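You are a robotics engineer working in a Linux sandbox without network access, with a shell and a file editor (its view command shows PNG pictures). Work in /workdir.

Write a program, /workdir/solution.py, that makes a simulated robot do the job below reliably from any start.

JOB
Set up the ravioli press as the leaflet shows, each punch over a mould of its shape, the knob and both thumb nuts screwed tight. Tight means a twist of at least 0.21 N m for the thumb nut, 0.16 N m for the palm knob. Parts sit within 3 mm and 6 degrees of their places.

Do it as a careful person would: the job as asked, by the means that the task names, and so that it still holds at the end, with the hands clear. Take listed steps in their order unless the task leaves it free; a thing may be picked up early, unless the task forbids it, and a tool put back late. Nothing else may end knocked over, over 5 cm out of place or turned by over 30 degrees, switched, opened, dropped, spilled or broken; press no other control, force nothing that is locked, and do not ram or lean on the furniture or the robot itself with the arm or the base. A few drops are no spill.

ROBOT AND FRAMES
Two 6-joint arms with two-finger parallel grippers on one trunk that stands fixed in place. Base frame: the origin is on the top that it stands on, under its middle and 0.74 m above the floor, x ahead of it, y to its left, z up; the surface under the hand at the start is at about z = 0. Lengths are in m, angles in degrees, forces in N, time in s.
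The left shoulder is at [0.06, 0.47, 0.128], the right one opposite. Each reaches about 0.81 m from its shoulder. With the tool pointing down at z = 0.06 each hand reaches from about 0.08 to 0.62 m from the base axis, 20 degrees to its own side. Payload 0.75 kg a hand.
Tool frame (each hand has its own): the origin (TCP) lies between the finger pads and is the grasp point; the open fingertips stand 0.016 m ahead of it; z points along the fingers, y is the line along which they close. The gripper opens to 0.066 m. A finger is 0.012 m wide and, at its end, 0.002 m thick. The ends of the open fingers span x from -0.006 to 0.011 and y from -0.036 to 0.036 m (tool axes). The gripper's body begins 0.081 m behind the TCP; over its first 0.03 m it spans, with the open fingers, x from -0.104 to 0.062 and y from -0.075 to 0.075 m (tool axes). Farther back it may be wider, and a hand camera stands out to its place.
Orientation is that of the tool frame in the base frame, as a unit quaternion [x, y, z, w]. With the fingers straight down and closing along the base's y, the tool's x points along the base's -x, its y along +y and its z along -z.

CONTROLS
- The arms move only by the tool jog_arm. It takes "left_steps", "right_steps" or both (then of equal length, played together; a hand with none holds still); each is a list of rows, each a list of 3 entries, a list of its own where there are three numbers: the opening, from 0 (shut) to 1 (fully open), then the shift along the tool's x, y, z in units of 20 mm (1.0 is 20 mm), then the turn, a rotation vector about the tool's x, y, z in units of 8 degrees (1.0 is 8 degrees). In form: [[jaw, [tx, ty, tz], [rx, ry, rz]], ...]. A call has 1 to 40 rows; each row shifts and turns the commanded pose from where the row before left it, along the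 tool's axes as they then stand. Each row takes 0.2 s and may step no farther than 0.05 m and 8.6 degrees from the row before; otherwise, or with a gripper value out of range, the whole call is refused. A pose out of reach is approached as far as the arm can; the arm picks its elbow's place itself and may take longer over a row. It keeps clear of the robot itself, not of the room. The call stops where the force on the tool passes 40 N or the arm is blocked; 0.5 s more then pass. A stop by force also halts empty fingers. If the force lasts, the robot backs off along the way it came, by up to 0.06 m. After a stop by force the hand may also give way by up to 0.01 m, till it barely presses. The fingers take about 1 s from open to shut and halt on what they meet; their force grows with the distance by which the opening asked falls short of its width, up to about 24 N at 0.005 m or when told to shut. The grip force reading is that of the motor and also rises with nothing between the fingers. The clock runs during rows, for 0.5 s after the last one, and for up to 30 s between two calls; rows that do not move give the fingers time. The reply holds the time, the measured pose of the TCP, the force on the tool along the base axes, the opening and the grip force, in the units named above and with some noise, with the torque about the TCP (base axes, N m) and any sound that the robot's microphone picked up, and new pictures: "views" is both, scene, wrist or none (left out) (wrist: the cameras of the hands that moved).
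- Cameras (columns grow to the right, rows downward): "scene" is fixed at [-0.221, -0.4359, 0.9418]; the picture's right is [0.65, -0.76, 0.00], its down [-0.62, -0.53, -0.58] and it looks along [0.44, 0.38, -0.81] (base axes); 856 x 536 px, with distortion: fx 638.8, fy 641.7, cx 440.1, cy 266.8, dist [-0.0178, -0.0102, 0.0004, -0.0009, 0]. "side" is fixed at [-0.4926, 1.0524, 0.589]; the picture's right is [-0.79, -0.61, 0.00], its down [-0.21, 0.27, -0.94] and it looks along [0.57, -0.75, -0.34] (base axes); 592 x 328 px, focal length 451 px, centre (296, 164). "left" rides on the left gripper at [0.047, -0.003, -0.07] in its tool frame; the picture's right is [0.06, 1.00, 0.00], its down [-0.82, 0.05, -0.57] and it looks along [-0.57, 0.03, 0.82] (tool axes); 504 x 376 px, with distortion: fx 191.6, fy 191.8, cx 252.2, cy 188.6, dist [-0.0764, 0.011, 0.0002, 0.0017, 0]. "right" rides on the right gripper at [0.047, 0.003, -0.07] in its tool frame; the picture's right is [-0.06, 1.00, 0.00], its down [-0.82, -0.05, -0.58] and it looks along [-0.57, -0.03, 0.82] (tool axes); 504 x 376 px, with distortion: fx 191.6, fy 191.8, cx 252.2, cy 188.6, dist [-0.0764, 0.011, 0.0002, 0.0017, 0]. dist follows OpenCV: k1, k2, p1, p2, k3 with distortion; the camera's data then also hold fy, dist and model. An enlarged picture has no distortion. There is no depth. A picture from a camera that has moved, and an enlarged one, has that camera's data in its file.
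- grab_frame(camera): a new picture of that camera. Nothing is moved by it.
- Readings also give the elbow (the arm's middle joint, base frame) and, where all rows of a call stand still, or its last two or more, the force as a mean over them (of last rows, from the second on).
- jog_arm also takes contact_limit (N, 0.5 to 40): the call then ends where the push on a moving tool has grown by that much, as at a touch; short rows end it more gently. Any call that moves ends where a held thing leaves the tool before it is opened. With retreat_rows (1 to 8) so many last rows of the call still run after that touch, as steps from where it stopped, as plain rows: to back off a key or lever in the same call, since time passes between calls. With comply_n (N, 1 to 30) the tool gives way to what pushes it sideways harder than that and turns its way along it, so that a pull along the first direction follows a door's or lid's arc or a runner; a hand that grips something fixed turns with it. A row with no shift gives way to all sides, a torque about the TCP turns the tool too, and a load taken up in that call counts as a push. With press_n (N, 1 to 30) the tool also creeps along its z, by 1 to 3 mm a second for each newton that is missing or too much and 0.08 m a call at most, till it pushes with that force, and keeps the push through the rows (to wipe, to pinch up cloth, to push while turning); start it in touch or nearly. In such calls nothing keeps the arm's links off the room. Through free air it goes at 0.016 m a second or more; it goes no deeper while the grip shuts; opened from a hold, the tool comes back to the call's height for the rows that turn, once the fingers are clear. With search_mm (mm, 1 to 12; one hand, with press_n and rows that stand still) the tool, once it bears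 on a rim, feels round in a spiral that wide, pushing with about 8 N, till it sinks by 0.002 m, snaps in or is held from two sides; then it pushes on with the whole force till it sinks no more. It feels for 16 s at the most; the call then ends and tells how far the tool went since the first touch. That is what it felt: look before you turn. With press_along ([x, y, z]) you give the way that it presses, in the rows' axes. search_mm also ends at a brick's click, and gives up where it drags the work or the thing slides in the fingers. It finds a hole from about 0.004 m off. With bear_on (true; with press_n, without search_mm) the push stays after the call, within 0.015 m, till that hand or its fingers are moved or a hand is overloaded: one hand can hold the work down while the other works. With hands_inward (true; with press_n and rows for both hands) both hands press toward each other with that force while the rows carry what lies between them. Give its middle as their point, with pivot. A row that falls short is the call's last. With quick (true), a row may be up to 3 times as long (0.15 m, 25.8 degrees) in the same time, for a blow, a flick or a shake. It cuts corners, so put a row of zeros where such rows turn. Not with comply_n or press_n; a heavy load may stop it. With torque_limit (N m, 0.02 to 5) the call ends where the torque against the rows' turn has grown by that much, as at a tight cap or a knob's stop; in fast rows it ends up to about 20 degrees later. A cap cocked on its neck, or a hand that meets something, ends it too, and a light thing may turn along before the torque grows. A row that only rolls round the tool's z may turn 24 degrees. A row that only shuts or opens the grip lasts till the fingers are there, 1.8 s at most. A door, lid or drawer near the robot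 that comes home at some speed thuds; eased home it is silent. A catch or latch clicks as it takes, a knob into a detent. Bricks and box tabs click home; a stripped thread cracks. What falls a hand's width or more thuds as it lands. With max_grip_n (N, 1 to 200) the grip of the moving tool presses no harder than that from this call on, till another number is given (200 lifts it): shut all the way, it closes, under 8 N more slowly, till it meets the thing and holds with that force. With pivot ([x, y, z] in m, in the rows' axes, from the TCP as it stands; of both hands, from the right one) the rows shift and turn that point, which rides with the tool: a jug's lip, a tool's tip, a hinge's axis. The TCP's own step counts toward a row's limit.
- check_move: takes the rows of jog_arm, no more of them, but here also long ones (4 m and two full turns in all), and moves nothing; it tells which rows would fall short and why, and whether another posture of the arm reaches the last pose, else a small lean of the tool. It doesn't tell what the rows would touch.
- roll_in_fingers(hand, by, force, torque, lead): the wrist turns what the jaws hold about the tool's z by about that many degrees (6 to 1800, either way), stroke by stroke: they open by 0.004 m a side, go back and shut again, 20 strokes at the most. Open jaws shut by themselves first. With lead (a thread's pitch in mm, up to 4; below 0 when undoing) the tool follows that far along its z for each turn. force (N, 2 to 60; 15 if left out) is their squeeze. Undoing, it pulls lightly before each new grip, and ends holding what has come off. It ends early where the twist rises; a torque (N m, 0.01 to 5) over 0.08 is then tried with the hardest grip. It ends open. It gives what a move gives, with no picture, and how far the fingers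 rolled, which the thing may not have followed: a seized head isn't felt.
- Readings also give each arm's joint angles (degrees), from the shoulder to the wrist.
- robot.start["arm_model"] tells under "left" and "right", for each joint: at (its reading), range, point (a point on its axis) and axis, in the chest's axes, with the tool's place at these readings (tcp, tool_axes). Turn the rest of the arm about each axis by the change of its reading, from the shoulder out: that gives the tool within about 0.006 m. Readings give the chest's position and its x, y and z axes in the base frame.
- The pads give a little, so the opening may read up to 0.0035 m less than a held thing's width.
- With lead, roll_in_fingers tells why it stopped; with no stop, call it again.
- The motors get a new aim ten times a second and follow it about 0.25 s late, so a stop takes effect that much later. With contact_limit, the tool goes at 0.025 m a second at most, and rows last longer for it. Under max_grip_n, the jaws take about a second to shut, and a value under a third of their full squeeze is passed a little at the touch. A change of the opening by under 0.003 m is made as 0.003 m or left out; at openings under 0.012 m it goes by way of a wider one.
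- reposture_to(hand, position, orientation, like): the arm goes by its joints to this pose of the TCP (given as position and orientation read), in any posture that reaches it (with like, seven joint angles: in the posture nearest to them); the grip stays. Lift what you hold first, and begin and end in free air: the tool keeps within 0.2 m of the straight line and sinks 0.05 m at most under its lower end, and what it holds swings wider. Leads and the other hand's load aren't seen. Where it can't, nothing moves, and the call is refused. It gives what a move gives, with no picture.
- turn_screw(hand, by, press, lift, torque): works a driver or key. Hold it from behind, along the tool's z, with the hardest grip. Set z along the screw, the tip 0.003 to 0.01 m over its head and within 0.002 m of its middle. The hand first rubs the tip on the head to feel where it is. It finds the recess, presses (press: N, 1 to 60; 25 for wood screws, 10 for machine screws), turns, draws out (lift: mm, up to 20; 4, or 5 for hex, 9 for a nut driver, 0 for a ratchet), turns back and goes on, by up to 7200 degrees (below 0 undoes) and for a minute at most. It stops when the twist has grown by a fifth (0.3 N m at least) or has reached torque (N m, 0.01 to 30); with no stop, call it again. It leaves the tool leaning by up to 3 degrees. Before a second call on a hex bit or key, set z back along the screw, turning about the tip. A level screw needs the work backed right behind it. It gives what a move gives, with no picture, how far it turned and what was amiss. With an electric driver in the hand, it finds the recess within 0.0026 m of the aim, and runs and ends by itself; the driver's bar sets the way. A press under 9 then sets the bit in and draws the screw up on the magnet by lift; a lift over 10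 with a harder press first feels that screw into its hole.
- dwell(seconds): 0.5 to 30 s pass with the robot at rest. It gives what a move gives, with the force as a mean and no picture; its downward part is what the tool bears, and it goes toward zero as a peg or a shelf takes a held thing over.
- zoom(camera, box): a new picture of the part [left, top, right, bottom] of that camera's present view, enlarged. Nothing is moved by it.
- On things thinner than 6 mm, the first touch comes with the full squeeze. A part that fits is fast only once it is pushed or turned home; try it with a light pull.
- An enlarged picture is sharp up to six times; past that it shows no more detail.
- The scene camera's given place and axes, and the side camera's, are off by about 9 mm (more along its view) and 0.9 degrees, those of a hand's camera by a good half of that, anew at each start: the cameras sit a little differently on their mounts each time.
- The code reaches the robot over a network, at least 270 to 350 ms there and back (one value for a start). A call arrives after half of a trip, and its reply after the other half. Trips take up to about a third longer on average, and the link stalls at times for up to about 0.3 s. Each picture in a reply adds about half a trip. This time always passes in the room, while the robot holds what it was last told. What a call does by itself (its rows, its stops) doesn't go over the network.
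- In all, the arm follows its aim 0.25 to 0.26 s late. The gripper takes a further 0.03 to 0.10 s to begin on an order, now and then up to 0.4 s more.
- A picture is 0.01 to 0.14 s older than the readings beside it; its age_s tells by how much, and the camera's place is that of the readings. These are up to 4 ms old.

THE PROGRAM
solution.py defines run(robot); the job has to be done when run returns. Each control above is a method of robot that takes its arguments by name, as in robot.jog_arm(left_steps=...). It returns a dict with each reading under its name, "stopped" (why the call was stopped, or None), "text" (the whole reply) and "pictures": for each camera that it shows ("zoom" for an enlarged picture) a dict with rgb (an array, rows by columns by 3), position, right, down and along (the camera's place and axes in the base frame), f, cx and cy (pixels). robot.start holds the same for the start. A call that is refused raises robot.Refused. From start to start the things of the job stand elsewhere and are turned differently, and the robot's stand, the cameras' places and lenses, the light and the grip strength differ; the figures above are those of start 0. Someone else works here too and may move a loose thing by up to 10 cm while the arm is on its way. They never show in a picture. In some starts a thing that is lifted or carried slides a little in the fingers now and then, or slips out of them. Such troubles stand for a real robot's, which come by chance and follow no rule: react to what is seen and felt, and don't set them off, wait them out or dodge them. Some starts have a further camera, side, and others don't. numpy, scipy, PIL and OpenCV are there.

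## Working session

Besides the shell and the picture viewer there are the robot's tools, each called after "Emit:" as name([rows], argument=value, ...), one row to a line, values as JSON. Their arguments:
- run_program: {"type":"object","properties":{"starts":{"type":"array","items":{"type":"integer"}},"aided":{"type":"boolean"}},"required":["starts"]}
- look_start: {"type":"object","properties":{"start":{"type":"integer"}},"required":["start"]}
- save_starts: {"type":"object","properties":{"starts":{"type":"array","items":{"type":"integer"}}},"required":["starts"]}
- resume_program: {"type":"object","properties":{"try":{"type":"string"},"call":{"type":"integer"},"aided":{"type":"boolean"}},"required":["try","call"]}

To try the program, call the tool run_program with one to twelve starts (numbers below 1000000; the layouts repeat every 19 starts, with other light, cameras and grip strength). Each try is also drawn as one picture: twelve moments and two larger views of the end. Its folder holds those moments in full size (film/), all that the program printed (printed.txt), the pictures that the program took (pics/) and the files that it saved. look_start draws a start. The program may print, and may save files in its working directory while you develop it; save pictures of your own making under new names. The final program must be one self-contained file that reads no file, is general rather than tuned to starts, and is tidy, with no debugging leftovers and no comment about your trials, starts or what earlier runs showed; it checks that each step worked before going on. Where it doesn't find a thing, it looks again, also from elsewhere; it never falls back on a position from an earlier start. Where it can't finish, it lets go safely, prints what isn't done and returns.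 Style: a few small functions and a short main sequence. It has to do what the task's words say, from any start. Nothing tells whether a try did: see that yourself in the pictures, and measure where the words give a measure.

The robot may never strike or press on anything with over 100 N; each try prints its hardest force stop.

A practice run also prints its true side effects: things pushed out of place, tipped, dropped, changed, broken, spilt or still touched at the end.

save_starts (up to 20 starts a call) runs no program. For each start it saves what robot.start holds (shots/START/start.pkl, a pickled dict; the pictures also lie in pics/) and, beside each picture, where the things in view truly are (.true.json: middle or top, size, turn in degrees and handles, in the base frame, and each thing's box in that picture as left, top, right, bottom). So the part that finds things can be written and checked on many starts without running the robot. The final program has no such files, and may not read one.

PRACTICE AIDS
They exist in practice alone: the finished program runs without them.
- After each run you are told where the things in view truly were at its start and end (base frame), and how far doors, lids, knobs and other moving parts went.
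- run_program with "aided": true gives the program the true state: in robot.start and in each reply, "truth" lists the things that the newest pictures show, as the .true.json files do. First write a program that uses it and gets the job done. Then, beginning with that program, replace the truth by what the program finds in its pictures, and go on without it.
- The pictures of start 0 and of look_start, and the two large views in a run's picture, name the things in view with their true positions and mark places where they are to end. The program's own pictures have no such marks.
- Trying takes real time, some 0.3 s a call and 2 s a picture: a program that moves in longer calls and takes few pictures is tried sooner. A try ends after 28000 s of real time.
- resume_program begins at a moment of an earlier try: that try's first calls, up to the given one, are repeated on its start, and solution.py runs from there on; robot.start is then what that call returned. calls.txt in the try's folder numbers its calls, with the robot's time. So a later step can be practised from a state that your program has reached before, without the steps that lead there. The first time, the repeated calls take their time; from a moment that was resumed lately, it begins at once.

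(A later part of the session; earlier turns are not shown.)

```bash
cd /workdir && wc -l src/p*.py && cat src/p1*.py src/p2*.py src/p3*.py
```

```text
  115 src/p1_geometry.py
  145 src/p2_things.py
  196 src/p3_vision.py
  224 src/p4_arm.py
  183 src/p5_bench.py
  219 src/p6_handling.py
  210 src/p7_job.py
 1292 total
"""Sets up the ravioli press, guided by the two hand cameras.

Lengths are in mm and angles in degrees. A pose is a 4 x 4 matrix in the base frame.
"""
from collections import namedtuple
from contextlib import suppress
from copy import copy
from dataclasses import dataclass
from functools import cached_property
from itertools import product

import cv2
import numpy as np
from numpy.linalg import inv, norm
from scipy.optimize import least_squares
from scipy.spatial.transform import Rotation
import sys; sys.path.insert(0, '/workdir/dev'); import dbg  #D


class Setback(Exception):
    """A step did not work out."""


# ---------------------------------------------------------------- geometry

def motion(twist):
    """The pose for a rotation vector and a shift, given as six numbers."""
    pose = np.eye(4)
    pose[:3, :3] = cv2.Rodrigues(np.radians(np.array(twist[:3], float)))[0]
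    pose[:3, 3] = twist[3:]
    return pose


def twist_of(pose):
    return np.r_[Rotation.from_matrix(pose[:3, :3]).as_rotvec(degrees=True), pose[:3, 3]]


def at(x=0, y=0, z=0):
    return motion((0, 0, 0, x, y, z))


def turn(x=0, y=0, z=0):
    return motion((x, y, z, 0, 0, 0))


def apply(pose, points):
    return np.asarray(points) @ pose[:3, :3].T + pose[:3, 3]


def tilt_of(pose):
    return np.degrees(np.arccos(np.clip(pose[2, 2], -1, 1)))


class Block:
    """An upright prism with rounded corners whose sides are drawn in by `insets` at its `levels`.

    A block with a single level stands for the rim of a hole.
    """

    def __init__(self, half, corner, levels, insets=0, middle=(0, 0)):
        self.core, self.corner, self.middle = np.ones(2) * half - corner, corner, middle
        self.levels, self.insets = levels, np.ones(len(levels)) * insets
        self.solid = len(levels) > 1
        points, normals = [], []
        for angle in range(0, 360, 45 if self.core.any() else 9):
            normal = turn(z=angle)[:2, 0].round(9)
            along = normal[::-1] * (-1, 1) * self.core * (angle % 90 == 0)
            count = 1 if not along.any() else 10 if norm(along) < 35 else 30
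            for share in np.linspace(-1, 1, count + 2)[1:-1]:
                points.append(middle + np.sign(normal) * self.core + normal * corner + share * along)
                normals.append(normal)
        normals = np.array(normals)
        self.rings = np.array([np.c_[points - normals * inset, np.full(len(points), z)]
                               for z, inset in zip(levels, self.insets)])
        self.tangents = np.c_[-normals[:, 1], normals[:, 0], np.zeros(len(points))]
        slopes = np.degrees(np.arctan2(np.diff(self.insets), np.diff(levels)))
        self.sharp = np.diff(np.r_[-90, slopes, 90])[:, None] > 40

    def shifted(self, x, y, z):
        return Block(self.core + self.corner, self.corner, np.add(self.levels, z), self.insets,
                     np.add(self.middle, (x, y)))

    def distance(self, points):
        """Roughly how far the points lie outside the block (negative inside)."""
        x, y = (abs(points[..., axis] - self.middle[axis]) - self.core[axis] for axis in (0, 1))
        z = points[..., 2]
        aside = (np.hypot(np.maximum(x, 0), np.maximum(y, 0)) + np.minimum(np.maximum(x, y), 0)
                 - self.corner + np.interp(z, self.levels, self.insets))
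        return np.maximum(aside, np.maximum(self.levels[0] - z, z - self.levels[-1]))

    def edges(self, eye):
        """Points on the creases and outlines that face the eye, and the edges' directions there."""
        ups = np.diff(self.rings, axis=0)
        facing = (np.cross(self.tangents, ups) * (eye - self.rings[:-1])).sum(2)
        front = np.vstack([eye[2] < self.rings[0, :, 2], facing > 0, eye[2] > self.rings[-1, :, 2]])
        level, spot = np.nonzero(np.where(self.sharp, front[:-1] | front[1:], front[:-1] ^ front[1:]))
        outline = np.zeros(facing.shape, bool)
        for beside in np.roll(facing, 1, axis=1), np.roll(facing, -1, axis=1):
            bend = self.tangents[:, :2].all(1) if self.core.any() else abs(facing) < abs(beside)
            outline |= (facing * beside < 0) & bend & (ups[..., 2] > 2)
        shares = np.linspace(.1, .9, 4 if self.levels[-1] - self.levels[0] < 30 else 16)
        sides = [(self.rings[:-1] + share * ups)[outline] for share in shares]
        return (np.vstack([self.rings[level, spot], *sides]),
                np.vstack([self.tangents[spot], *[ups[outline]] * len(shares)]))

    def hides(self, points, eye):
        rays = eye - points
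        heights = np.linspace(self.levels[0] + .4, self.levels[-1] - .4, 10)
        share = (heights - points[:, 2:]) / rays[:, 2:]
        inside = self.distance(points[:, None] + share[..., None] * rays[:, None]) < -.3
        return (inside & (share > 0) & (share < 1)).any(1)


def disc(radius, levels, insets=0, middle=(0, 0)):
    return Block(radius, radius, levels, insets, middle)
# ---------------------------------------------------------------- the things on the bench

# symmetry: the turn after which it looks the same (0 if round); tilts: the ways it can lie;
# pinch: how high the fingertips take it; width: how thick it is there.
Kind = namedtuple('Kind', 'name colour symmetry tilts pinch width blocks')

ROUND_ROW = [(31, y) for y in (-62, 0, 62)]
SQUARE_ROW = [(-31, y) for y in (-62, 0, 62)]
POSTS = [(0, -113), (0, 113)]

PRESS = Kind('press', 'red', 360, [0], None, None, [
    Block((67, 134), 3, (8, 22)), Block((67.8, 135.1), 3, (0, 8)),
    *[disc(22.3, [22], middle=place) for place in ROUND_ROW],
    *[Block(21.35, .5, [22], middle=place) for place in SQUARE_ROW],
    *[disc(6, (22, 94, 101), (0, 0, 2), place) for place in POSTS],
    *[disc(3.9, (101, 115.5), middle=place) for place in POSTS]])
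ROUND_MOULD = Kind('round mould', 'gold', 0, [0, 90, 180], 12, 44, [
    disc(22.15, (0, 2.5, 19, 20), (2, 0, 0, 1)), disc(15.6, [20])])
SQUARE_MOULD = Kind('square mould', 'gold', 90, [0, 90, 180], 12, 42, [
    Block(21.15, 2, (0, 2.5, 19, 20), (2, 0, 0, 1)), Block(14.9, 4, [20])])
SPRING = Kind('spring', 'wire', 0, [0, 90], 40, 19, [disc(9.5, (0, 50)), disc(7, [50])])
CARRIER = Kind('carrier', 'blue', 360, [0], 16, 8, [
    Block((56, 128), 6, (0, 9.7)), Block((3.8, 69.6), .5, (9.7, 20.2)),
    *[disc(14.2, [9.7], middle=place) for place in ROUND_ROW],
    *[Block(13.3, .5, [9.7], middle=place) for place in SQUARE_ROW],
    *[disc(12, (9.7, 22), middle=place) for place in POSTS],
    *[disc(6.2, [22], middle=place) for place in POSTS]])
ROUND_PUNCH = Kind('round punch', 'white', 0, [0, 74, 180], 33, 38, [
    disc(19, (26.7, 38)), disc(13.9, (0, 6.4, 26.7), (4.5, 0, 0))])
SQUARE_PUNCH = Kind('square punch', 'white', 90, [0, 74, 180], 33, 36, [
    Block(18, 2, (26.7, 38)), Block(12.8, 2, (0, 6.4, 26.7), (4.5, 0, 0))])
PLATE = Kind('top plate', 'steel', 180, [0], 13, 27.5, [
    Block((52, 128), 8, (0, 5)), disc(13.7, (5, 24)), disc(4.5, (24, 37)),
    *[disc(6.3, [5], middle=place) for place in POSTS]])
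NUT = Kind('thumb nut', 'black', 0, [0, 90], 7, 28.6, [disc(14.35, (0, 16)), disc(4.3, [16])])
KNOB = Kind('knob', 'black', 0, [0, 90, 180], 25, 44, [
    disc(22, (19.2, 31.3, 37.5), (0, 0, 6)), disc(14, (0, 19.2))])
RACK = Kind('rack', 'grey', 180, [0], None, None, [Block((60.3, 92.3), 4, (0, 28))])
TRAY = Kind('tray', 'red', 90, [0], None, None, [Block(92, 10, (0, 25))])
COVERS = CARRIER, PLATE
PUNCHES = ROUND_PUNCH, SQUARE_PUNCH


@dataclass(eq=False)
class Thing:
    kind: Kind
    pose: np.ndarray
    score: float = 1

    @cached_property
    def hulls(self):
        return [apply(self.pose, np.vstack(block.rings)) for block in self.kind.blocks if block.solid]

    @cached_property
    def points(self):
        return np.vstack(self.hulls)

    @cached_property
    def bounds(self):
        return np.array([self.points.min(0), self.points.max(0)])

    @cached_property
    def centre(self):
        return self.bounds.mean(0)

    @cached_property
    def radius(self):
        return norm(self.points - self.centre, axis=1).max()

    def moved(self, by):
        return Thing(self.kind, by @ self.pose, self.score)

    def distance(self, points):
        points = apply(inv(self.pose), points)
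        return np.min([block.distance(points) for block in self.kind.blocks if block.solid], axis=0)

    def hides(self, points, eye):
        points, eye = apply(inv(self.pose), points), apply(inv(self.pose), eye)
        return np.any([block.hides(points, eye) for block in self.kind.blocks if block.solid], axis=0)

    def edges(self, eye):
        """Points on the edges that the eye sees, and the edges' directions there."""
        edges = [block.edges(apply(inv(self.pose), eye)) for block in self.kind.blocks]
        points, directions = map(np.vstack, zip(*edges))
        points, directions = apply(self.pose, points), directions @ self.pose[:3, :3].T
        seen = ~self.hides(points, eye)
        return points[seen], directions[seen]


def hulls_of(things):
    return [hull for thing in things for hull in thing.hulls]


def lying(kind, x, y, yaw, tilt=0):
    """The thing as it would rest on the bench with its centre over (x, y)."""
    thing = Thing(kind, turn(y=tilt))
    rest = at(-thing.centre[0], 0, -thing.points[:, 2].min()) @ thing.pose
    return Thing(kind, at(x, y) @ turn(z=yaw) @ rest)


def fixture(pose, *blocks):
    """Something to keep clear of."""
    return Thing(Kind('fixture', None, 360, [], None, None, blocks), pose)


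def fixtures(press):
    """The robot's own mast and feet; the press's lugs; the leaflets and the wall behind the press."""
    leaflet = Block((100, 215), 1, (0, 300), middle=(100, 0))
    return [fixture(turn(y=-16), disc(30, (0, 700))),
            fixture(at(), disc(55, (0, 40, 100), (0, 0, 15))),
            *[fixture(at(60, y), disc(112, (0, 8)), disc(75, (8, 160))) for y in (-470, 470)],
            *[fixture(press.pose @ at(y=y), Block(12, 1, (0, 6))) for y in (-146, 146)],
            *[fixture(press.pose @ at(153, y) @ turn(y=30), leaflet) for y in (0, -875)],
            fixture(press.pose @ at(465), Block((100, 1200), 1, (0, 900)))]


def frustum(first, second, count):
    """A lattice of points between two rectangles, each given as (x0, x1, y0, y1, z)."""
    return np.array([(x, y, z) for x0, x1, y0, y1, z in np.linspace(first, second, count[2])
                     for x, y in product(np.linspace(x0, x1, count[0]), np.linspace(y0, y1, count[1]))])


OPEN = 66
FINGER = np.vstack([frustum((-1.5, 8.5, 0, 2, 16), (-23, 25, 2, 23, -36), (4, 2, 10)),
                    frustum((-28, 28, 3, 24, -46), (-28, 28, 3, 24, -72), (5, 2, 3))])
PALM = np.vstack([frustum((-25, 25, -75, 75, -81), (-25, 25, -75, 75, -115), (4, 11, 2)),
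                  frustum((-100, -50, -24, 24, -95), (-108, -50, -24, 24, -150), (4, 4, 2)),
                  frustum((40, 66, -14, 14, -66), (40, 66, -14, 14, -95), (3, 3, 2)),
                  frustum((-35, 35, -35, 35, -150), (-35, 35, -35, 35, -230), (2, 2, 3))])


def fingers(width):
    return [(FINGER + (0, width / 2, 0)) * (1, side, 1) for side in (1, -1)]


def hand_points(width):
    return np.vstack([*fingers(min(width, OPEN)), PALM])


def gaps(points, things):
    """How far each point is from the bench and from the nearest of the things (up to 40)."""
    low, high = points.min(0) - 40, points.max(0) + 40
    return np.min([np.minimum(points[:, 2], 40)] + [
        thing.distance(points) for thing in things
        if (thing.bounds[0] < high).all() and (thing.bounds[1] > low).all()], axis=0)
# ---------------------------------------------------------------- seeing

class View:
    """An enlarged picture of a hand camera, with the pose that the camera truly had."""

    def __init__(self, picture, pose, covers):
        self.args = picture, pose, covers; dbg.keep(self)  #D
        self.rgb = picture['rgb'].astype(np.float32)
        self.lab = cv2.GaussianBlur(cv2.cvtColor(self.rgb / 255, cv2.COLOR_RGB2Lab), (0, 0), .7)
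        self.focal, self.centre = picture['f'], np.array([picture['cx'], picture['cy']])
        self.pose, self.eye = pose, pose[:3, 3]
        self.blind = np.ones(self.rgb.shape[:2], np.float32)
        self.blind[3:-3, 3:-3] = self.outline(covers, 1)[3:-3, 3:-3]

    def project(self, points):
        local = (points - self.eye) @ self.pose[:3, :3]
        return local[..., :2] / np.maximum(local[..., 2:], 5) * self.focal + self.centre

    def ground(self, pixel, z):
        ray = self.pose[:3, :3] @ np.r_[(pixel - self.centre) / self.focal, 1]
        return self.eye + ray * (z - self.eye[2]) / ray[2]

    def outline(self, hulls, margins=0):
        mask = np.zeros_like(self.blind)
        for hull in hulls:
            fill(mask, self.project(hull))
        return cv2.dilate(mask, np.ones((2 * margins * round(self.focal / 80) + 1,) * 2))

    def without(self, things, but=()):
        """The view with some things blanked out, except round certain others."""
        view = copy(self)
        view.blind = np.maximum(self.blind, self.outline(hulls_of(things), 1) - self.outline(hulls_of(but), 2))
        return view

    def nearest_edges(self, pixels, normals, reach):
        """How far along each normal the picture has an edge, and how clear it is (0 to 1)."""
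        steps = np.arange(-reach - 1, reach + 1.01, .5)
        line = pixels[:, None] + steps[:, None] * normals[:, None]
        profile = sum(sample(self.lab, line + normals[:, None, ::-1] * (aside, -aside))
                      for aside in (-1.5, 0, 1.5)) / 3
        slope = norm(profile[:, 2:] - profile[:, :-2], axis=2)
        before, here, after, steps = slope[:, :-2], slope[:, 1:-1], slope[:, 2:], steps[2:-2]
        merit = (here >= before) * (here > after) * np.sqrt(here) * np.exp(-(steps / reach) ** 2)
        best = np.arange(len(merit)), merit.argmax(1)
        between = (before - after)[best] / 4 / np.minimum((before - 2 * here + after)[best], -1e-6)
        found = merit[best] > 0
        return steps[best[1]] + between * found, np.clip(here[best] / 3 - .3, 0, 1) * found


def fill(mask, pixels):
    cv2.fillConvexPoly(mask, cv2.convexHull(pixels.astype(np.int32)), 1)


def sample(image, pixels):
    pixels = np.array(pixels - .5, np.float32, ndmin=3)
    return cv2.remap(image, pixels, None, cv2.INTER_LINEAR, borderMode=cv2.BORDER_REPLICATE)


def fit(view, thing, doubt, reaches=(10, 7, 5, 3, 2, 2), behind=()):
    """Moves a thing, within the doubt about its pose, until its edges lie on the picture's.

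    Its score is then the share of its edges that were found.
    """
    doubt, pivot, moved = np.array(doubt, float), at(*thing.centre), np.zeros(6)
    if thing.kind is SPRING:  # a coil has too many edges to tell its tilt and height by
        doubt[[0, 1, 5]] = .01
    nudges = [pivot @ motion(twist) @ inv(pivot) for twist in np.diag(doubt) / 1000]
    behind = [other for other in behind if norm(other.centre - thing.centre) < other.radius + thing.radius + 40]
    fitted = thing
    for reach in reaches:
        points, directions = fitted.edges(view.eye)
        pixels = view.project(points)
        normals = (view.project(points + directions / 100) - pixels)[:, ::-1] * (1, -1)
        normals /= norm(normals, axis=1)[:, None] + 1e-12
        offsets, weights = view.nearest_edges(pixels, normals, reach)
        seen = sample(view.blind, pixels)[0] == 0
        for other in behind:
            seen &= ~other.hides(points, view.eye)
        effect = 1000 * np.array([((view.project(apply(nudge, points)) - pixels) * normals).sum(1)
                                  for nudge in nudges])
        misses = offsets
        for scale in np.maximum(reach / 2 * .7 ** np.arange(8), max(.4, reach / 8)):
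            weighted = effect * seen * weights / (1 + (misses / scale) ** 2) ** 2
            step = np.linalg.solve(weighted @ effect.T + np.eye(6), weighted @ offsets - moved)
            misses = offsets - step @ effect
        moved += step
        score = (seen & (weights > .3) & (abs(misses) < 1)).sum() / max(seen.sum(), .4 * len(seen))
        fitted = Thing(thing.kind, pivot @ motion(moved * doubt) @ inv(pivot) @ thing.pose, score)
    return fitted


def votes_for(view, colour):
    """+1 where the picture has the colour, judged against the bench's wood, -1 where not."""
    levels = np.log(cv2.GaussianBlur(view.rgb, (0, 0), 1) + 8)
    red, green, blue = np.moveaxis(levels, 2, 0)
    wood = ((abs(red - green - .22) < .15) | (red > 5.55)) & (abs(green - blue - .27) < .17) & (green > 4.4)
    wood = np.median(levels[wood], axis=0) if wood.mean() > .03 else np.log([203, 166, 130])
    red, green, blue = np.moveaxis(levels - wood, 2, 0)
    neutral = (blue - red - np.clip(green, -.5, .3) / 2 > .16) & (blue - red < .8)
    grain = (int(4 * view.focal / view.eye[2]) | 1,) * 2
    roughness = cv2.blur(abs(green - cv2.blur(green, grain)), grain)
    masks = {'red': (red + blue - 2 * green > .33) & (red - green > .1),
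             'gold': blue - green - .3 * green < -.15,
             'blue': blue - red > .85,
             'white': neutral & (green > -.2),
             'steel': neutral,
             'wire': roughness > np.where(neutral, .03, .09),
             'grey': neutral & (green < .1),
             'black': neutral & (green < -.3)}
    return (2 * masks[colour].astype(np.float32) - 1) * (1 - view.blind)


def guesses(view, votes, like, pixel, thorough=False):
    """The thing, shifted near a pixel and turned so that its outline covers most votes."""
    kind, like = like.kind, like.moved(at(*-like.centre[:2]))
    middle, half = view.ground(pixel, like.centre[2]), 40 if like.radius > 50 else 20
    cell, fallen = 1.3 * like.radius / half, 30 < tilt_of(like.pose) < 150
    grid = middle + cell * np.mgrid[-2 * half:2 * half, -2 * half:2 * half, :1].T[0]
    patch, rated = sample(votes, view.project(grid)), []
    for yaw in range(0, 360 if fallen else max(kind.symmetry, 1), 4 if half > 20 else 12):
        thing = like.moved(at(*middle[:2]) @ turn(z=yaw))
        shape = np.zeros((2 * half, 2 * half), np.float32)
        for rays in (hull - view.eye for hull in thing.hulls):
            cast = (view.eye - middle) + rays * (middle - view.eye)[2] / rays[:, 2:]
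            fill(shape, cast[:, :2] / cell + half + .5)
        shape -= .5 * (cv2.dilate(shape, np.ones((5, 5))) - shape)
        _, cover, _, corner = cv2.minMaxLoc(cv2.matchTemplate(patch, shape, cv2.TM_CCORR))
        rated.append((cover, yaw, thing.moved(at(*np.subtract(corner, half) * cell))))
    best = max(rated)[2]
    yield best
    if kind.symmetry == 360:
        yield Thing(kind, best.pose @ turn(z=180))
    if thorough and fallen:  # its shaded side may not show the colour
        yield from (thing for _, _, thing in rated[::2])


def agreement(view, votes, thing):
    """The share of a thing's outline that has its colour, less that of a band round it."""
    inside = view.outline(thing.hulls)
    whole = cv2.contourArea(cv2.convexHull(view.project(thing.points).astype(np.float32)))
    band = cv2.dilate(inside, np.ones((int(whole ** .5 / 3) | 1,) * 2)) - inside
    return ((inside * (votes > 0)).sum() / max((inside * abs(votes)).sum(), .7 * min(whole, inside.size / 6))
            - .6 * (band * (votes > 0)).sum() / ((band * abs(votes)).sum() + 1))


def rated(view, votes, thing, others=()):
    """A fitted thing, with its score weighed by its colour and by how likely it is to lie that way."""
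    unlikely = tilt_of(thing.pose) > (135 if thing.kind in PUNCHES else 45)
    weight = max(0, agreement(view, votes, thing)) ** .5 * (.8 if unlikely else 1)
    top = np.array([[*thing.centre[:2], thing.bounds[1, 2] - thing.radius / 4]])
    hidden = any(other.hides(top if other.kind is RACK else thing.centre[None], view.eye)[0] for other in others)
    return Thing(thing.kind, thing.pose, 0 if hidden else thing.score * weight)


def postures(view, pixel, kind, supports):
    """The ways in which a thing seen at a pixel can rest: on the bench, on a support or askew in its hole."""
    tops = [(thing, thing.hulls[0][:, 2].max()) for thing in supports]
    floors = [z for thing, z in tops if thing.distance(view.ground(pixel, z + 15) - (0, 0, 18)) < 0]
    ways = [*product(kind.tilts, [0, *floors]), *[(43, z - 10.5) for z in floors if z > 25 and kind in PUNCHES]]
    return [lying(kind, 0, 0, 0, tilt).moved(at(z=z)) for tilt, z in ways]


def candidates(view, kind, where, supports):
    """Poses in which a thing of this kind may lie, at places for which `where` holds."""
    votes = votes_for(view, kind.colour)
    size = lying(kind, 0, 0, 0).radius * view.focal / view.eye[2]
    density = cv2.GaussianBlur(np.maximum(votes, 0), (0, 0), size / 4)
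    while density.max() > .35:
        pixel = np.array(cv2.minMaxLoc(density)[3])
        cv2.circle(density, pixel, int(size * 1.2), 0, -1)
        for like in postures(view, pixel, kind, supports) if where(view.ground(pixel, 10)) else ():
            for thing in guesses(view, votes, like, pixel):
                if agreement(view, votes, thing) > .25:
                    yield rated(view, votes, fit(view, thing, (2, 2, 6, 10, 10, 1), (8, 5, 3, 2, 2)), supports)


def recognise(views, kinds, where, supports=()):
    """The things that best explain the pictures, the surest first."""
    pairs = [(thing, view) for view in views for kind in kinds for thing in candidates(view, kind, where, supports)]
    found = []
    for thing, view in sorted(pairs, key=lambda pair: -pair[0].score):
        if thing.score > .2 and view.outline(hulls_of(found))[view.outline(thing.hulls) > 0].mean() < .4:
            found.append(thing)
    return found


def scrutinise(view, part, likes, others):
    """What best explains a close picture of a part among others: the part, or one of its likes put there."""
    near, fits = view.without(others, but=[part]), []
    for like in [part, *likes]:
        votes = votes_for(near, like.kind.colour)
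        for start in [part] * (like is part) + list(guesses(near, votes, like, near.project(part.centre), True)):
            seen = fit(near, start, (2, 2, 6, 8, 8, 1), (12, 8, 5, 3, 2, 2), others)
            fits.append(rated(near, votes, seen, others))
    best = max(fits, key=lambda thing: thing.score)
    return scrutinise(view, best, [], others) if likes else best
```

```bash
cd /workdir && cat src/p4*.py src/p5*.py
```

```text
# ---------------------------------------------------------------- the arms

UPPER_ARM, FOREARM, HAND = 305.85, 300, 199.75
REACH = 601
LOWEST, HIGHEST = np.array([(-140, -60, 20, -100, 12, -165), (140, 80, 160, 100, 120, 165)])  # joint angles
DOWN = turn(y=180)
PINCH = np.array([3, 0, 12])  # in the tool: where the fingertips hold a thing
GAZE = np.array([-.2, 0, .98])  # in the tool: the middle of what the camera sees past the fingers


def forward(joints):
    """The tool's pose from the shoulder."""
    waist, shoulder, elbow, forearm, wrist, roll = joints
    return (turn(z=waist) @ turn(y=shoulder) @ at(z=UPPER_ARM) @ turn(y=elbow) @ at(z=FOREARM)
            @ turn(z=forearm) @ turn(y=wrist) @ turn(z=roll) @ at(z=HAND))


def inverse(pose):
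    """The joint angles for a pose from the shoulder, or for the nearest one in reach."""
    x, y, z = pose[:3, 3] - HAND * pose[:3, 2]
    span = np.clip(norm((x, y, z)), 50, REACH)
    elbow = np.arccos((span ** 2 - UPPER_ARM ** 2 - FOREARM ** 2) / (2 * UPPER_ARM * FOREARM))
    shoulder = (np.arctan2(np.hypot(x, y), z)
                - np.arctan2(FOREARM * np.sin(elbow), UPPER_ARM + FOREARM * np.cos(elbow)))
    waist, shoulder, elbow = np.degrees([np.arctan2(y, x), shoulder, elbow])
    rest = turn(y=-shoulder - elbow) @ turn(z=-waist) @ pose
    return np.r_[waist, shoulder, elbow, np.degrees(np.arctan2(rest[1, 2], rest[0, 2])),
                 tilt_of(rest), np.degrees(np.arctan2(rest[2, 1], -rest[2, 0]))]


def row(start, end, width):
    step = twist_of(inv(start) @ end).round(7)
    return [width / OPEN, list(step[3:] / 20), list(step[:3] / 8)]


def lead(joints, ways):
    """How far the motors' aim must lead joints that turn these ways, for weight and friction."""
    reach = norm(forward(joints)[:2, 3])
    return ways * (.05, .15 + reach / 700, .3, 0, .08, 0) + (0, 1.1 - reach / 300, 0, 0, 0, 0)


def upright_line(pose, rise):
    """Poses straight up from a pose, in steps that are short at first."""
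    return [at(z=z ** 1.5) @ pose for z in np.linspace(0, rise ** (2 / 3), int(np.ceil(rise ** (2 / 3) / 3)) + 1)]


def camera_pose(picture):
    axes = Rotation.from_matrix(np.array([picture['right'], picture['down'], picture['along']]).T)
    return motion(np.r_[axes.as_rotvec(degrees=True), np.array(picture['position']) * 1000])


class Arm:
    """One arm. `joints` and `aim` are as its motors read them; poses are as they truly are."""

    def __init__(self, robot, hand):
        self.robot, self.hand = robot, hand
        self.side = 1 if hand == 'left' else -1
        self.shoulder = at(60, 470 * self.side, 128)
        self.errors = np.zeros(12)  # of the six joints and of the camera's pose
        self.sightings = []
        self.note(robot.start)
        self.lens = robot.start['pictures'][hand]
        self.mount = inv(self.reading) @ camera_pose(self.lens)
        self.aim, self.opening = self.joints, OPEN
        self.ways, self.bias = np.zeros(6), np.zeros(6)  # how the joints last turned; their further lead
        self.misgrips = []  # the poses in which it failed to take something
        self.load = self.source = None  # the thing in the hand, posed in the tool's frame; where it lay

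    def note(self, reply):
        self.reply = reply
        self.reading = motion(np.r_[Rotation.from_quat(reply[self.hand + '_orientation']).as_rotvec(degrees=True),
                                    np.array(reply[self.hand + '_position']) * 1000])
        self.joints = inverse(inv(self.shoulder) @ self.reading)
        self.width = reply[self.hand + '_gripper_width'] * 1000
        self.torque = -self.reading[:3, 2] @ reply[self.hand + '_wrist_torque']

    def pose_at(self, joints):
        return self.shoulder @ forward(joints + self.errors[:6])

    def joints_for(self, pose):
        return inverse(inv(self.shoulder) @ pose) - self.errors[:6]

    def camera(self, joints):
        return self.pose_at(joints) @ self.mount @ motion(self.errors[6:])

    @property
    def pose(self):
        return self.pose_at(self.joints)

    def ease(self, pose):
        """By how many degrees the joints stay in their working range and the forearm clear of the mast."""
        joints, (x, y, _) = self.joints_for(pose), pose[:3, 3] - HAND * pose[:3, 2]
        return min(*(joints - LOWEST), *(HIGHEST - joints), (x - 100 + max(0, self.side * y)) / 4)

    def allows(self, path, width):
        """Whether the robot, which keeps clear of itself, would go through these joint angles."""
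        poses = [forward(joints) for joints in [self.aim, *path]]
        rows = [row(a, b, min(width, OPEN)) for a, b in zip(poses, poses[1:])]
        return 'every row is in reach' in self.robot.check_move(**{self.hand + '_steps': rows})['text']

    def clears_foot(self, pose, width):
        """Whether the hand may come this near to the arm's own foot, and a little nearer."""
        inward = (self.shoulder - pose)[:2, 3]
        return norm(inward) > 270 or self.allows([*np.linspace(self.aim, self.joints_for(at(z=80) @ pose), 4),
                                                  self.joints_for(at(*6 * inward / norm(inward)) @ pose)], width)

    def play(self, path, rest=0, **options):
        """Takes the aim through a list of joint angles."""
        poses = [forward(self.aim)]
        for joints in path:
            count, most = 1, 8.3 if (joints - self.aim)[:5].any() else 23.5
            while True:
                leg = [forward(between) for between in np.linspace(self.aim, joints, count + 1)]
                steps = np.array([twist_of(inv(a) @ b) for a, b in zip(leg, leg[1:])])
                excess = max(norm(steps[:, :3], axis=1).max() / most, norm(steps[:, 3:], axis=1).max() / 35)
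                if excess <= 1:
                    break
                count = int(count * excess) + 1
            poses, self.aim = poses + leg[1:], joints
        poses += poses[-1:] * rest
        rows = [row(a, b, self.opening) for a, b in zip(poses, poses[1:])]
        fell_short = False
        for first in range(0, len(rows), 40):
            self.note(self.robot.jog_arm(**{self.hand + '_steps': rows[first:first + 40]}, **options))
            dbg.raw(self, len(rows))  #D
            if self.reply['stopped'] or 'is now the measured one' in self.reply['text']:
                self.aim, self.ways, self.bias = self.joints, np.zeros(6), np.zeros(6)
                raise Setback(self.reply['stopped'] or 'the arm fell short')
            fell_short = fell_short or 'out of reach' in self.reply['text']
        if fell_short:  # the robot has gone on from as far as it came
            astray, self.aim = self.aim - self.joints, self.joints + lead(self.joints, self.ways) + self.bias
            if norm(astray) > 12:
                raise Setback('the arm fell short')

    def grip(self, width):
        self.opening = min(width, OPEN)
        self.play([], rest=2)

    def roll(self, by, rows=1, **options):
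        self.play(np.linspace(self.aim, self.aim + (0, 0, 0, 0, 0, by), rows + 1)[1:], **options)

    def follow(self, path):
        """Takes the joints through a list of angles. A slight roll to and fro at the end lets them creep home."""
        aims, path = [self.aim], np.clip(path, LOWEST - 3, HIGHEST + 3)
        for before, joints in zip([self.joints, *path], path):
            self.ways = np.where(abs(joints - before) > .15, np.sign(joints - before), self.ways)
            aims.append(joints + lead(joints, self.ways) + self.bias)
        last = aims[-2] - aims[-1]
        slowing = [aims[-1] + last * share * min(1, 25 / (norm(last) + .01)) for share in (.4, .1)]
        self.play(aims[1:-1] + slowing + [aims[-1] + (0, 0, 0, 0, 0, 1.2), aims[-1]], rest=1)

    def rise(self, by):
        self.follow([self.joints_for(pose) for pose in upright_line(self.pose, by)[1:]])

    def relax(self):
        """Ceases to push on whatever the tool touches."""
        self.ways = np.zeros(6)
        self.play([self.joints + lead(self.joints, self.ways) + self.bias])

    def nudge(self, pose, point=PINCH):
        """A short move. The shoulder sticks, so the tool tips a little about a point if that spares it."""
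        surprise = self.aim - self.joints - lead(self.joints, self.ways) - self.bias
        self.bias = np.clip(self.bias + surprise * (.8, 1, .6, .5, .5, .5), -4, 4)
        joints, pivot = self.joints_for(pose), at(*apply(pose, point)) @ turn(z=self.joints[0])
        tipped = self.joints_for(pivot @ turn(y=-1) @ inv(pivot) @ pose) - joints
        short = self.joints[1] - joints[1]
        self.follow([joints + tipped * short / tipped[1] if abs(short) < abs(tipped[1]) else joints])

    def sink(self, pose, point):
        """Goes straight down to a pose, pushing lightly where it sticks. Returns how far it stayed short."""
        bias, goal, push = self.bias, apply(pose, point)[2], 0
        short = apply(self.pose, point)[2] - goal
        while short > 1 and push < 18:
            due = max(short - 10, -1)
            self.nudge(at(z=due) @ pose, point)
            short = apply(self.pose, point)[2] - goal
            push = max(0, push + short - due - .5)
            dbg.log('   sink', due, push, apply(self.pose, point) - apply(pose, point), twist_of(self.pose @ inv(pose))[:3], self.reply[self.hand + '_ft_force'][2])  #D
        self.bias = bias
        self.relax()
        return short

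    def settle(self, pose, tolerance, point=PINCH):
        """In free air, nudges the tool until a point of it is where the pose puts it."""
        miss = np.zeros(3)
        for attempt in range(14):
            before, miss = miss, apply(self.pose, point) - apply(pose, point)
            dbg.log('   settle', attempt, miss, twist_of(self.pose @ inv(pose))[:3], self.bias, self.ways[1:3])  #D
            askew = twist_of(inv(pose) @ self.pose)[:3]
            if max(norm(miss * (1, 1, .5)) / tolerance, norm(askew * (1, 1, 2.5)) / 1.5) < 1 + (attempt / 10) ** 2:
                return
            swinging = miss @ before < -.5 * before @ before
            self.nudge(at(*miss * .4 * swinging) @ pose, point)
        raise Setback('the hand did not get to its place')

    def look(self, points, margin=15):
        """An enlarged picture that takes in the points and a margin round them."""
        local = apply(inv(self.camera(self.joints)), points)
        local = (local[:, None] + [(margin, margin, 0), (-margin, -margin, 0)]).reshape(-1, 3)
        slopes = np.clip(local[:, :2] / np.maximum(local[:, 2:], 5), -1.5, 1.5)
        slopes /= 1 - self.lens['dist'][0] * (slopes ** 2).sum(1, keepdims=True)
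        size = np.array(self.lens['rgb'].shape[1::-1])
        pixels = np.clip(slopes * self.lens['f'] + size / 2, 0, size)
        half = size / 2 * max(*np.ptp(pixels, axis=0) / size, 1 / 5)
        middle = np.clip((pixels.min(0) + pixels.max(0)) / 2, half, size - half)
        box = np.r_[middle - half, middle + half].round().astype(int).tolist()
        picture = self.robot.zoom(camera=self.hand, box=box)['pictures']['zoom']
        self.joints = inverse(inv(self.shoulder) @ camera_pose(picture) @ inv(self.mount))
        return View(picture, self.camera(self.joints),
                    [apply(self.pose, finger) for finger in fingers(self.width)])

    def upright(self, point, in_tool, yaw=0, lean=0):
        """The most upright pose in reach that brings a point of the tool to a point in the room."""
        x, y, _ = point - self.shoulder[:3, 3]
        for lean in range(lean, 70):
            pose = (at(*point) @ turn(z=np.degrees(np.arctan2(y, x))) @ turn(y=-lean) @ turn(z=yaw)
                    @ DOWN @ inv(at(*in_tool)))
            if self.ease(pose) > 5:
                break
        return pose

    def viewpoint(self, point, distance, yaw=0, lean=0):
        """A pose from which the camera sees the point past the fingers."""
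        return self.upright(point, self.mount[:3, 3] + distance * GAZE, yaw, lean)
# ---------------------------------------------------------------- getting to know the bench

SEARCH_ORDER = [[TRAY], [CARRIER], [PLATE], [ROUND_MOULD, SQUARE_MOULD], [ROUND_PUNCH, SQUARE_PUNCH],
                [RACK], [NUT, KNOB], [SPRING]]
SURE = .62  # the score from which a thing needs no closer look


class Bench:
    """The two arms and what is known of the things round them."""

    def __init__(self, robot, steps):
        self.arms = [Arm(robot, 'left'), Arm(robot, 'right')]
        self.press = Thing(PRESS, at(350))
        self.fixed, self.loose = [], []
        self.steps, self.built, self.tightened = steps, {}, set()  # built: the part that each step put in

    def others(self, *but):
        return [thing for thing in [self.press, *self.built.values(), *self.fixed, *self.loose] if thing not in but]

    def seat(self, step):
        return Thing(step.kind, self.press.pose @ at(*step.place))

    def undone(self):
        return [step for step in self.steps if step not in (self.tightened if step.tight else self.built)]

    def uncovered(self):
        """The steps done since the last part that covers the others."""
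        covers = [self.steps.index(step) for step in self.built if step.kind in COVERS]
        return [step for step in self.steps[max(covers, default=-1) + 1:] if step in self.built]

    def missing(self, kind):
        """How many things of a kind have yet to be found."""
        kinds = [RACK, TRAY] + [step.kind for step in self.steps]
        return kinds.count(kind) - [thing.kind for thing in self.others()].count(kind)

    def note(self, things, least):
        for thing in sorted(things, key=lambda thing: -thing.score):
            is_new = all(norm(thing.centre - other.centre) > 15 for other in self.loose)
            if is_new and thing.score > least and self.missing(thing.kind) > 0:
                self.loose.append(thing)

    def holds(self, point):
        x, y, _ = apply(inv(self.press.pose), point)
        return point[0] > -20 and x < 350 and abs(y - 10) < 570

    def travel(self, arm, pose):
        """Takes a hand to a pose, with the other hand out of its way."""
        other = self.arms[arm is self.arms[0]]
        if other.pose[1, 3] * other.side < 440:
            self.park(other)
        self.cross(arm, pose)

    def crowding(self, arm, poses):
        """How much too near the hand and its load come to the bench and to the things, in these poses."""
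        points = np.vstack([hand_points(arm.opening or arm.width), *([arm.load.points] if arm.load else [])])
        rooms = [min(there[:, 2].min() - 30, gaps(there, self.others()).min())
                 for there in (apply(pose, points) for pose in poses)]
        return norm(np.maximum(0, 24 - np.array(rooms)))

    def cross(self, arm, pose):
        """Takes a hand up, across and down to a pose, no higher and no farther back than it must go."""
        arm.aim, arm.bias = arm.aim - arm.bias / 2, arm.bias / 2  # in part the bias is a drift of the aim
        best = np.inf, None
        for limit, height in product((900, 450), np.arange(np.clip(pose[2, 3], 90, 220), 340, 15)):
            up, down = (upright_line(end, max(0, height - end[2, 3])) for end in (arm.pose, pose))
            back = [at(limit - top[0, 3]) @ top for top in (up[-1], down[-1]) if top[0, 3] > limit]
            path = np.clip([arm.joints_for(step) for step in up + back + down[::-1]], LOWEST - 3, HIGHEST + 3)
            tops = path[len(up) - 1:][:len(back) + 2]
            across = np.vstack([np.linspace(a, b, 24) for a, b in zip(tops, tops[1:])])
            crowding = self.crowding(arm, map(arm.pose_at, across))
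            if crowding < best[0] - 2 and not arm.allows(across[::2], arm.opening):
                crowding += 100
            if crowding < best[0] - 2:
                best = crowding, path
            if best[0] < 2:
                break
        dbg.log(' travel', arm.hand, limit, height, best[0], pose[:3, 3], arm.joints_for(pose))  #D
        arm.follow(best[1][1:])

    def park(self, arm):
        self.cross(arm, at(300, 500 * arm.side, 280) @ DOWN)

    def nearer(self, point):
        return self.arms[int(point[1] < 0)]

    def view(self, point, distance, margin, yaw=0):
        """A picture of what lies round a point, from another side or farther off if the hand has no room."""
        arm = self.nearer(point)
        for farther, aside in product((0, 50, 100), (0, 50, -50, 100, -100)):
            pose = arm.viewpoint(point, distance + farther, yaw + aside)
            if arm.ease(pose) > 0 and self.crowding(arm, [pose]) < 2 and arm.clears_foot(pose, OPEN):
                self.travel(arm, pose)
                break
        return arm.look([point], margin)


def calibrate(arms, press):
    """Fits both arms' errors and the press's place to all sightings of the press."""
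    doubt = np.array([1.5, .25, .25, 3, 3, 3, .5, .5, .5, 5, 5, 7])
    marks = [(x, y, 22) for x, y in ROUND_ROW + SQUARE_ROW] + [(x, y, 60) for x, y in POSTS]

    def misfit(values):
        misses = [values[3:]]
        for arm, errors in zip(arms, values[3:].reshape(2, -1)):
            arm.errors = errors * doubt
            for joints, sighting in arm.sightings:
                due = apply(inv(arm.camera(joints)) @ at(*values[:2]) @ turn(z=values[2]), marks)
                seen = apply(sighting, marks)
                miss = 700 * (due / due[:, 2:] - seen / seen[:, 2:])[:, :2].ravel()
                misses.append(miss / (1 + miss @ miss / 3) ** .25)
        return np.concatenate(misses)

    start = np.r_[twist_of(press.pose)[[3, 4, 2]], arms[0].errors / doubt, arms[1].errors / doubt]
    values = least_squares(misfit, start, method='lm', ftol=1e-4).x
    misfit(values)
    dbg.log('cal', values[:3], misfit(values)[24:].reshape(-1, 16).std(1))  #D
    return Thing(PRESS, at(*values[:2]) @ turn(z=values[2]))


def sight_press(view, expected):
    """The press as a picture shows it."""
    votes = votes_for(view, 'red')
    _, _, stats, centres = cv2.connectedComponentsWithStats((votes > 0).astype(np.uint8))
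    starts = [guess for blob in np.argsort(-stats[1:, cv2.CC_STAT_AREA])[:2] + 1
              if stats[blob, cv2.CC_STAT_AREA] > 1500 for guess in guesses(view, votes, expected, centres[blob])]
    return max((fit(view, start, (4, 4, 4, 20, 20, 20), (14, 12, 10, 8, 6, 4, 3, 2, 2))
                for start in [expected, *starts]), key=lambda press: press.score)


def find_press(bench):
    """Finds the press; seeing it from many sides also tells where the hands truly are."""
    if dbg.RESUMED: return  #D
    press = bench.press
    for arm in bench.arms:
        for distance, yaw, lean in [(400, 50, 0), (290, 15, 0), (280, -120, 0), (280, -50, 10), (280, 120, 0),
                                    (260, 55, 22), (400, 40, 36), (340, 70, 8), (300, -90, 16), (320, 30, 20)]:
            bench.travel(arm, arm.viewpoint(apply(press.pose, (0, 10 * arm.side, 22)), distance, yaw * arm.side, lean))
            view = arm.look(press.points, 15 if arm.sightings else 110)
            seen = sight_press(view, press)
            dbg.draw(view, [seen], 'cal')  #D
            if seen.score > .68:
                arm.sightings.append((arm.joints, inv(view.pose) @ seen.pose))
                press = calibrate(bench.arms, press)
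            if len(arm.sightings) == 7:
                break
        if len(arm.sightings) < 4:
            raise Setback('the base of the press was not found')
    bench.press, bench.fixed = press, fixtures(press)


def search(bench, views, kinds, yaw):
    """Looks closely at whatever might be a missing thing of these kinds, also on top of the large things."""
    kinds = [kind for kind in kinds if bench.missing(kind)]
    supports = [thing for thing in bench.others() if thing.kind in (PRESS, RACK, *COVERS)]
    known = bench.others(*supports, *[bench.built[step] for step in bench.built if step not in bench.uncovered()])
    hints, closer = recognise([view.without(known) for view in views], kinds, bench.holds, supports), []
    bench.note(hints, SURE)
    for hint in [hint for hint in hints if hint not in bench.loose][:8]:
        if any(map(bench.missing, kinds)):
            view = bench.view(hint.centre, 150 + 2 * hint.radius, 40 + hint.radius, yaw)
            likes = [like for kind in kinds for like in postures(view, view.project(hint.centre), kind, supports)]
            closer.append(scrutinise(view, hint, likes, bench.others()))
            dbg.draw(view, closer[-1:], 'search'); dbg.log('SEARCH', view.n, *[f'{t.kind.name} {t.centre.round()} t{tilt_of(t.pose):.0f} {t.score:.2f};' for t in (hint, closer[-1])])  #D
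            bench.note(closer, SURE)
    bench.note(closer, .4)


def survey(bench, shift=0):
    """Looks over the whole bench and notes what lies on it."""
    if dbg.RESUMED and dbg.RESUMED.pop(): return  #D
    stations = [(90, 140), (130, 290), (280, 420), (270, 140), (360, 30), (440, 170), (450, 420), (590, 360)]
    views = []
    for side, (x, y) in product((-1, 1), stations):
        point = np.array([x + shift, (y - shift) * side, 0])
        heading = np.degrees(np.arctan2(point[1] - 470 * side, point[0] - 60))
        views.append(bench.view(point, 350, 170, shift - heading))
    for kinds in SEARCH_ORDER:
        is_part = kinds[0].pinch is not None
        bench.note(recognise([view.without(bench.others()) for view in views], kinds, bench.holds), SURE if is_part else .35)
        if is_part:
            search(bench, views, kinds, 3 * shift)
    for view in views: dbg.draw(view, bench.loose, 'survey')  #D
    dbg.log('found', views[0].n, *[f'{t.kind.name} {t.centre.round()} t{tilt_of(t.pose):.0f} {t.score:.2f};' for t in bench.loose])  #D
```

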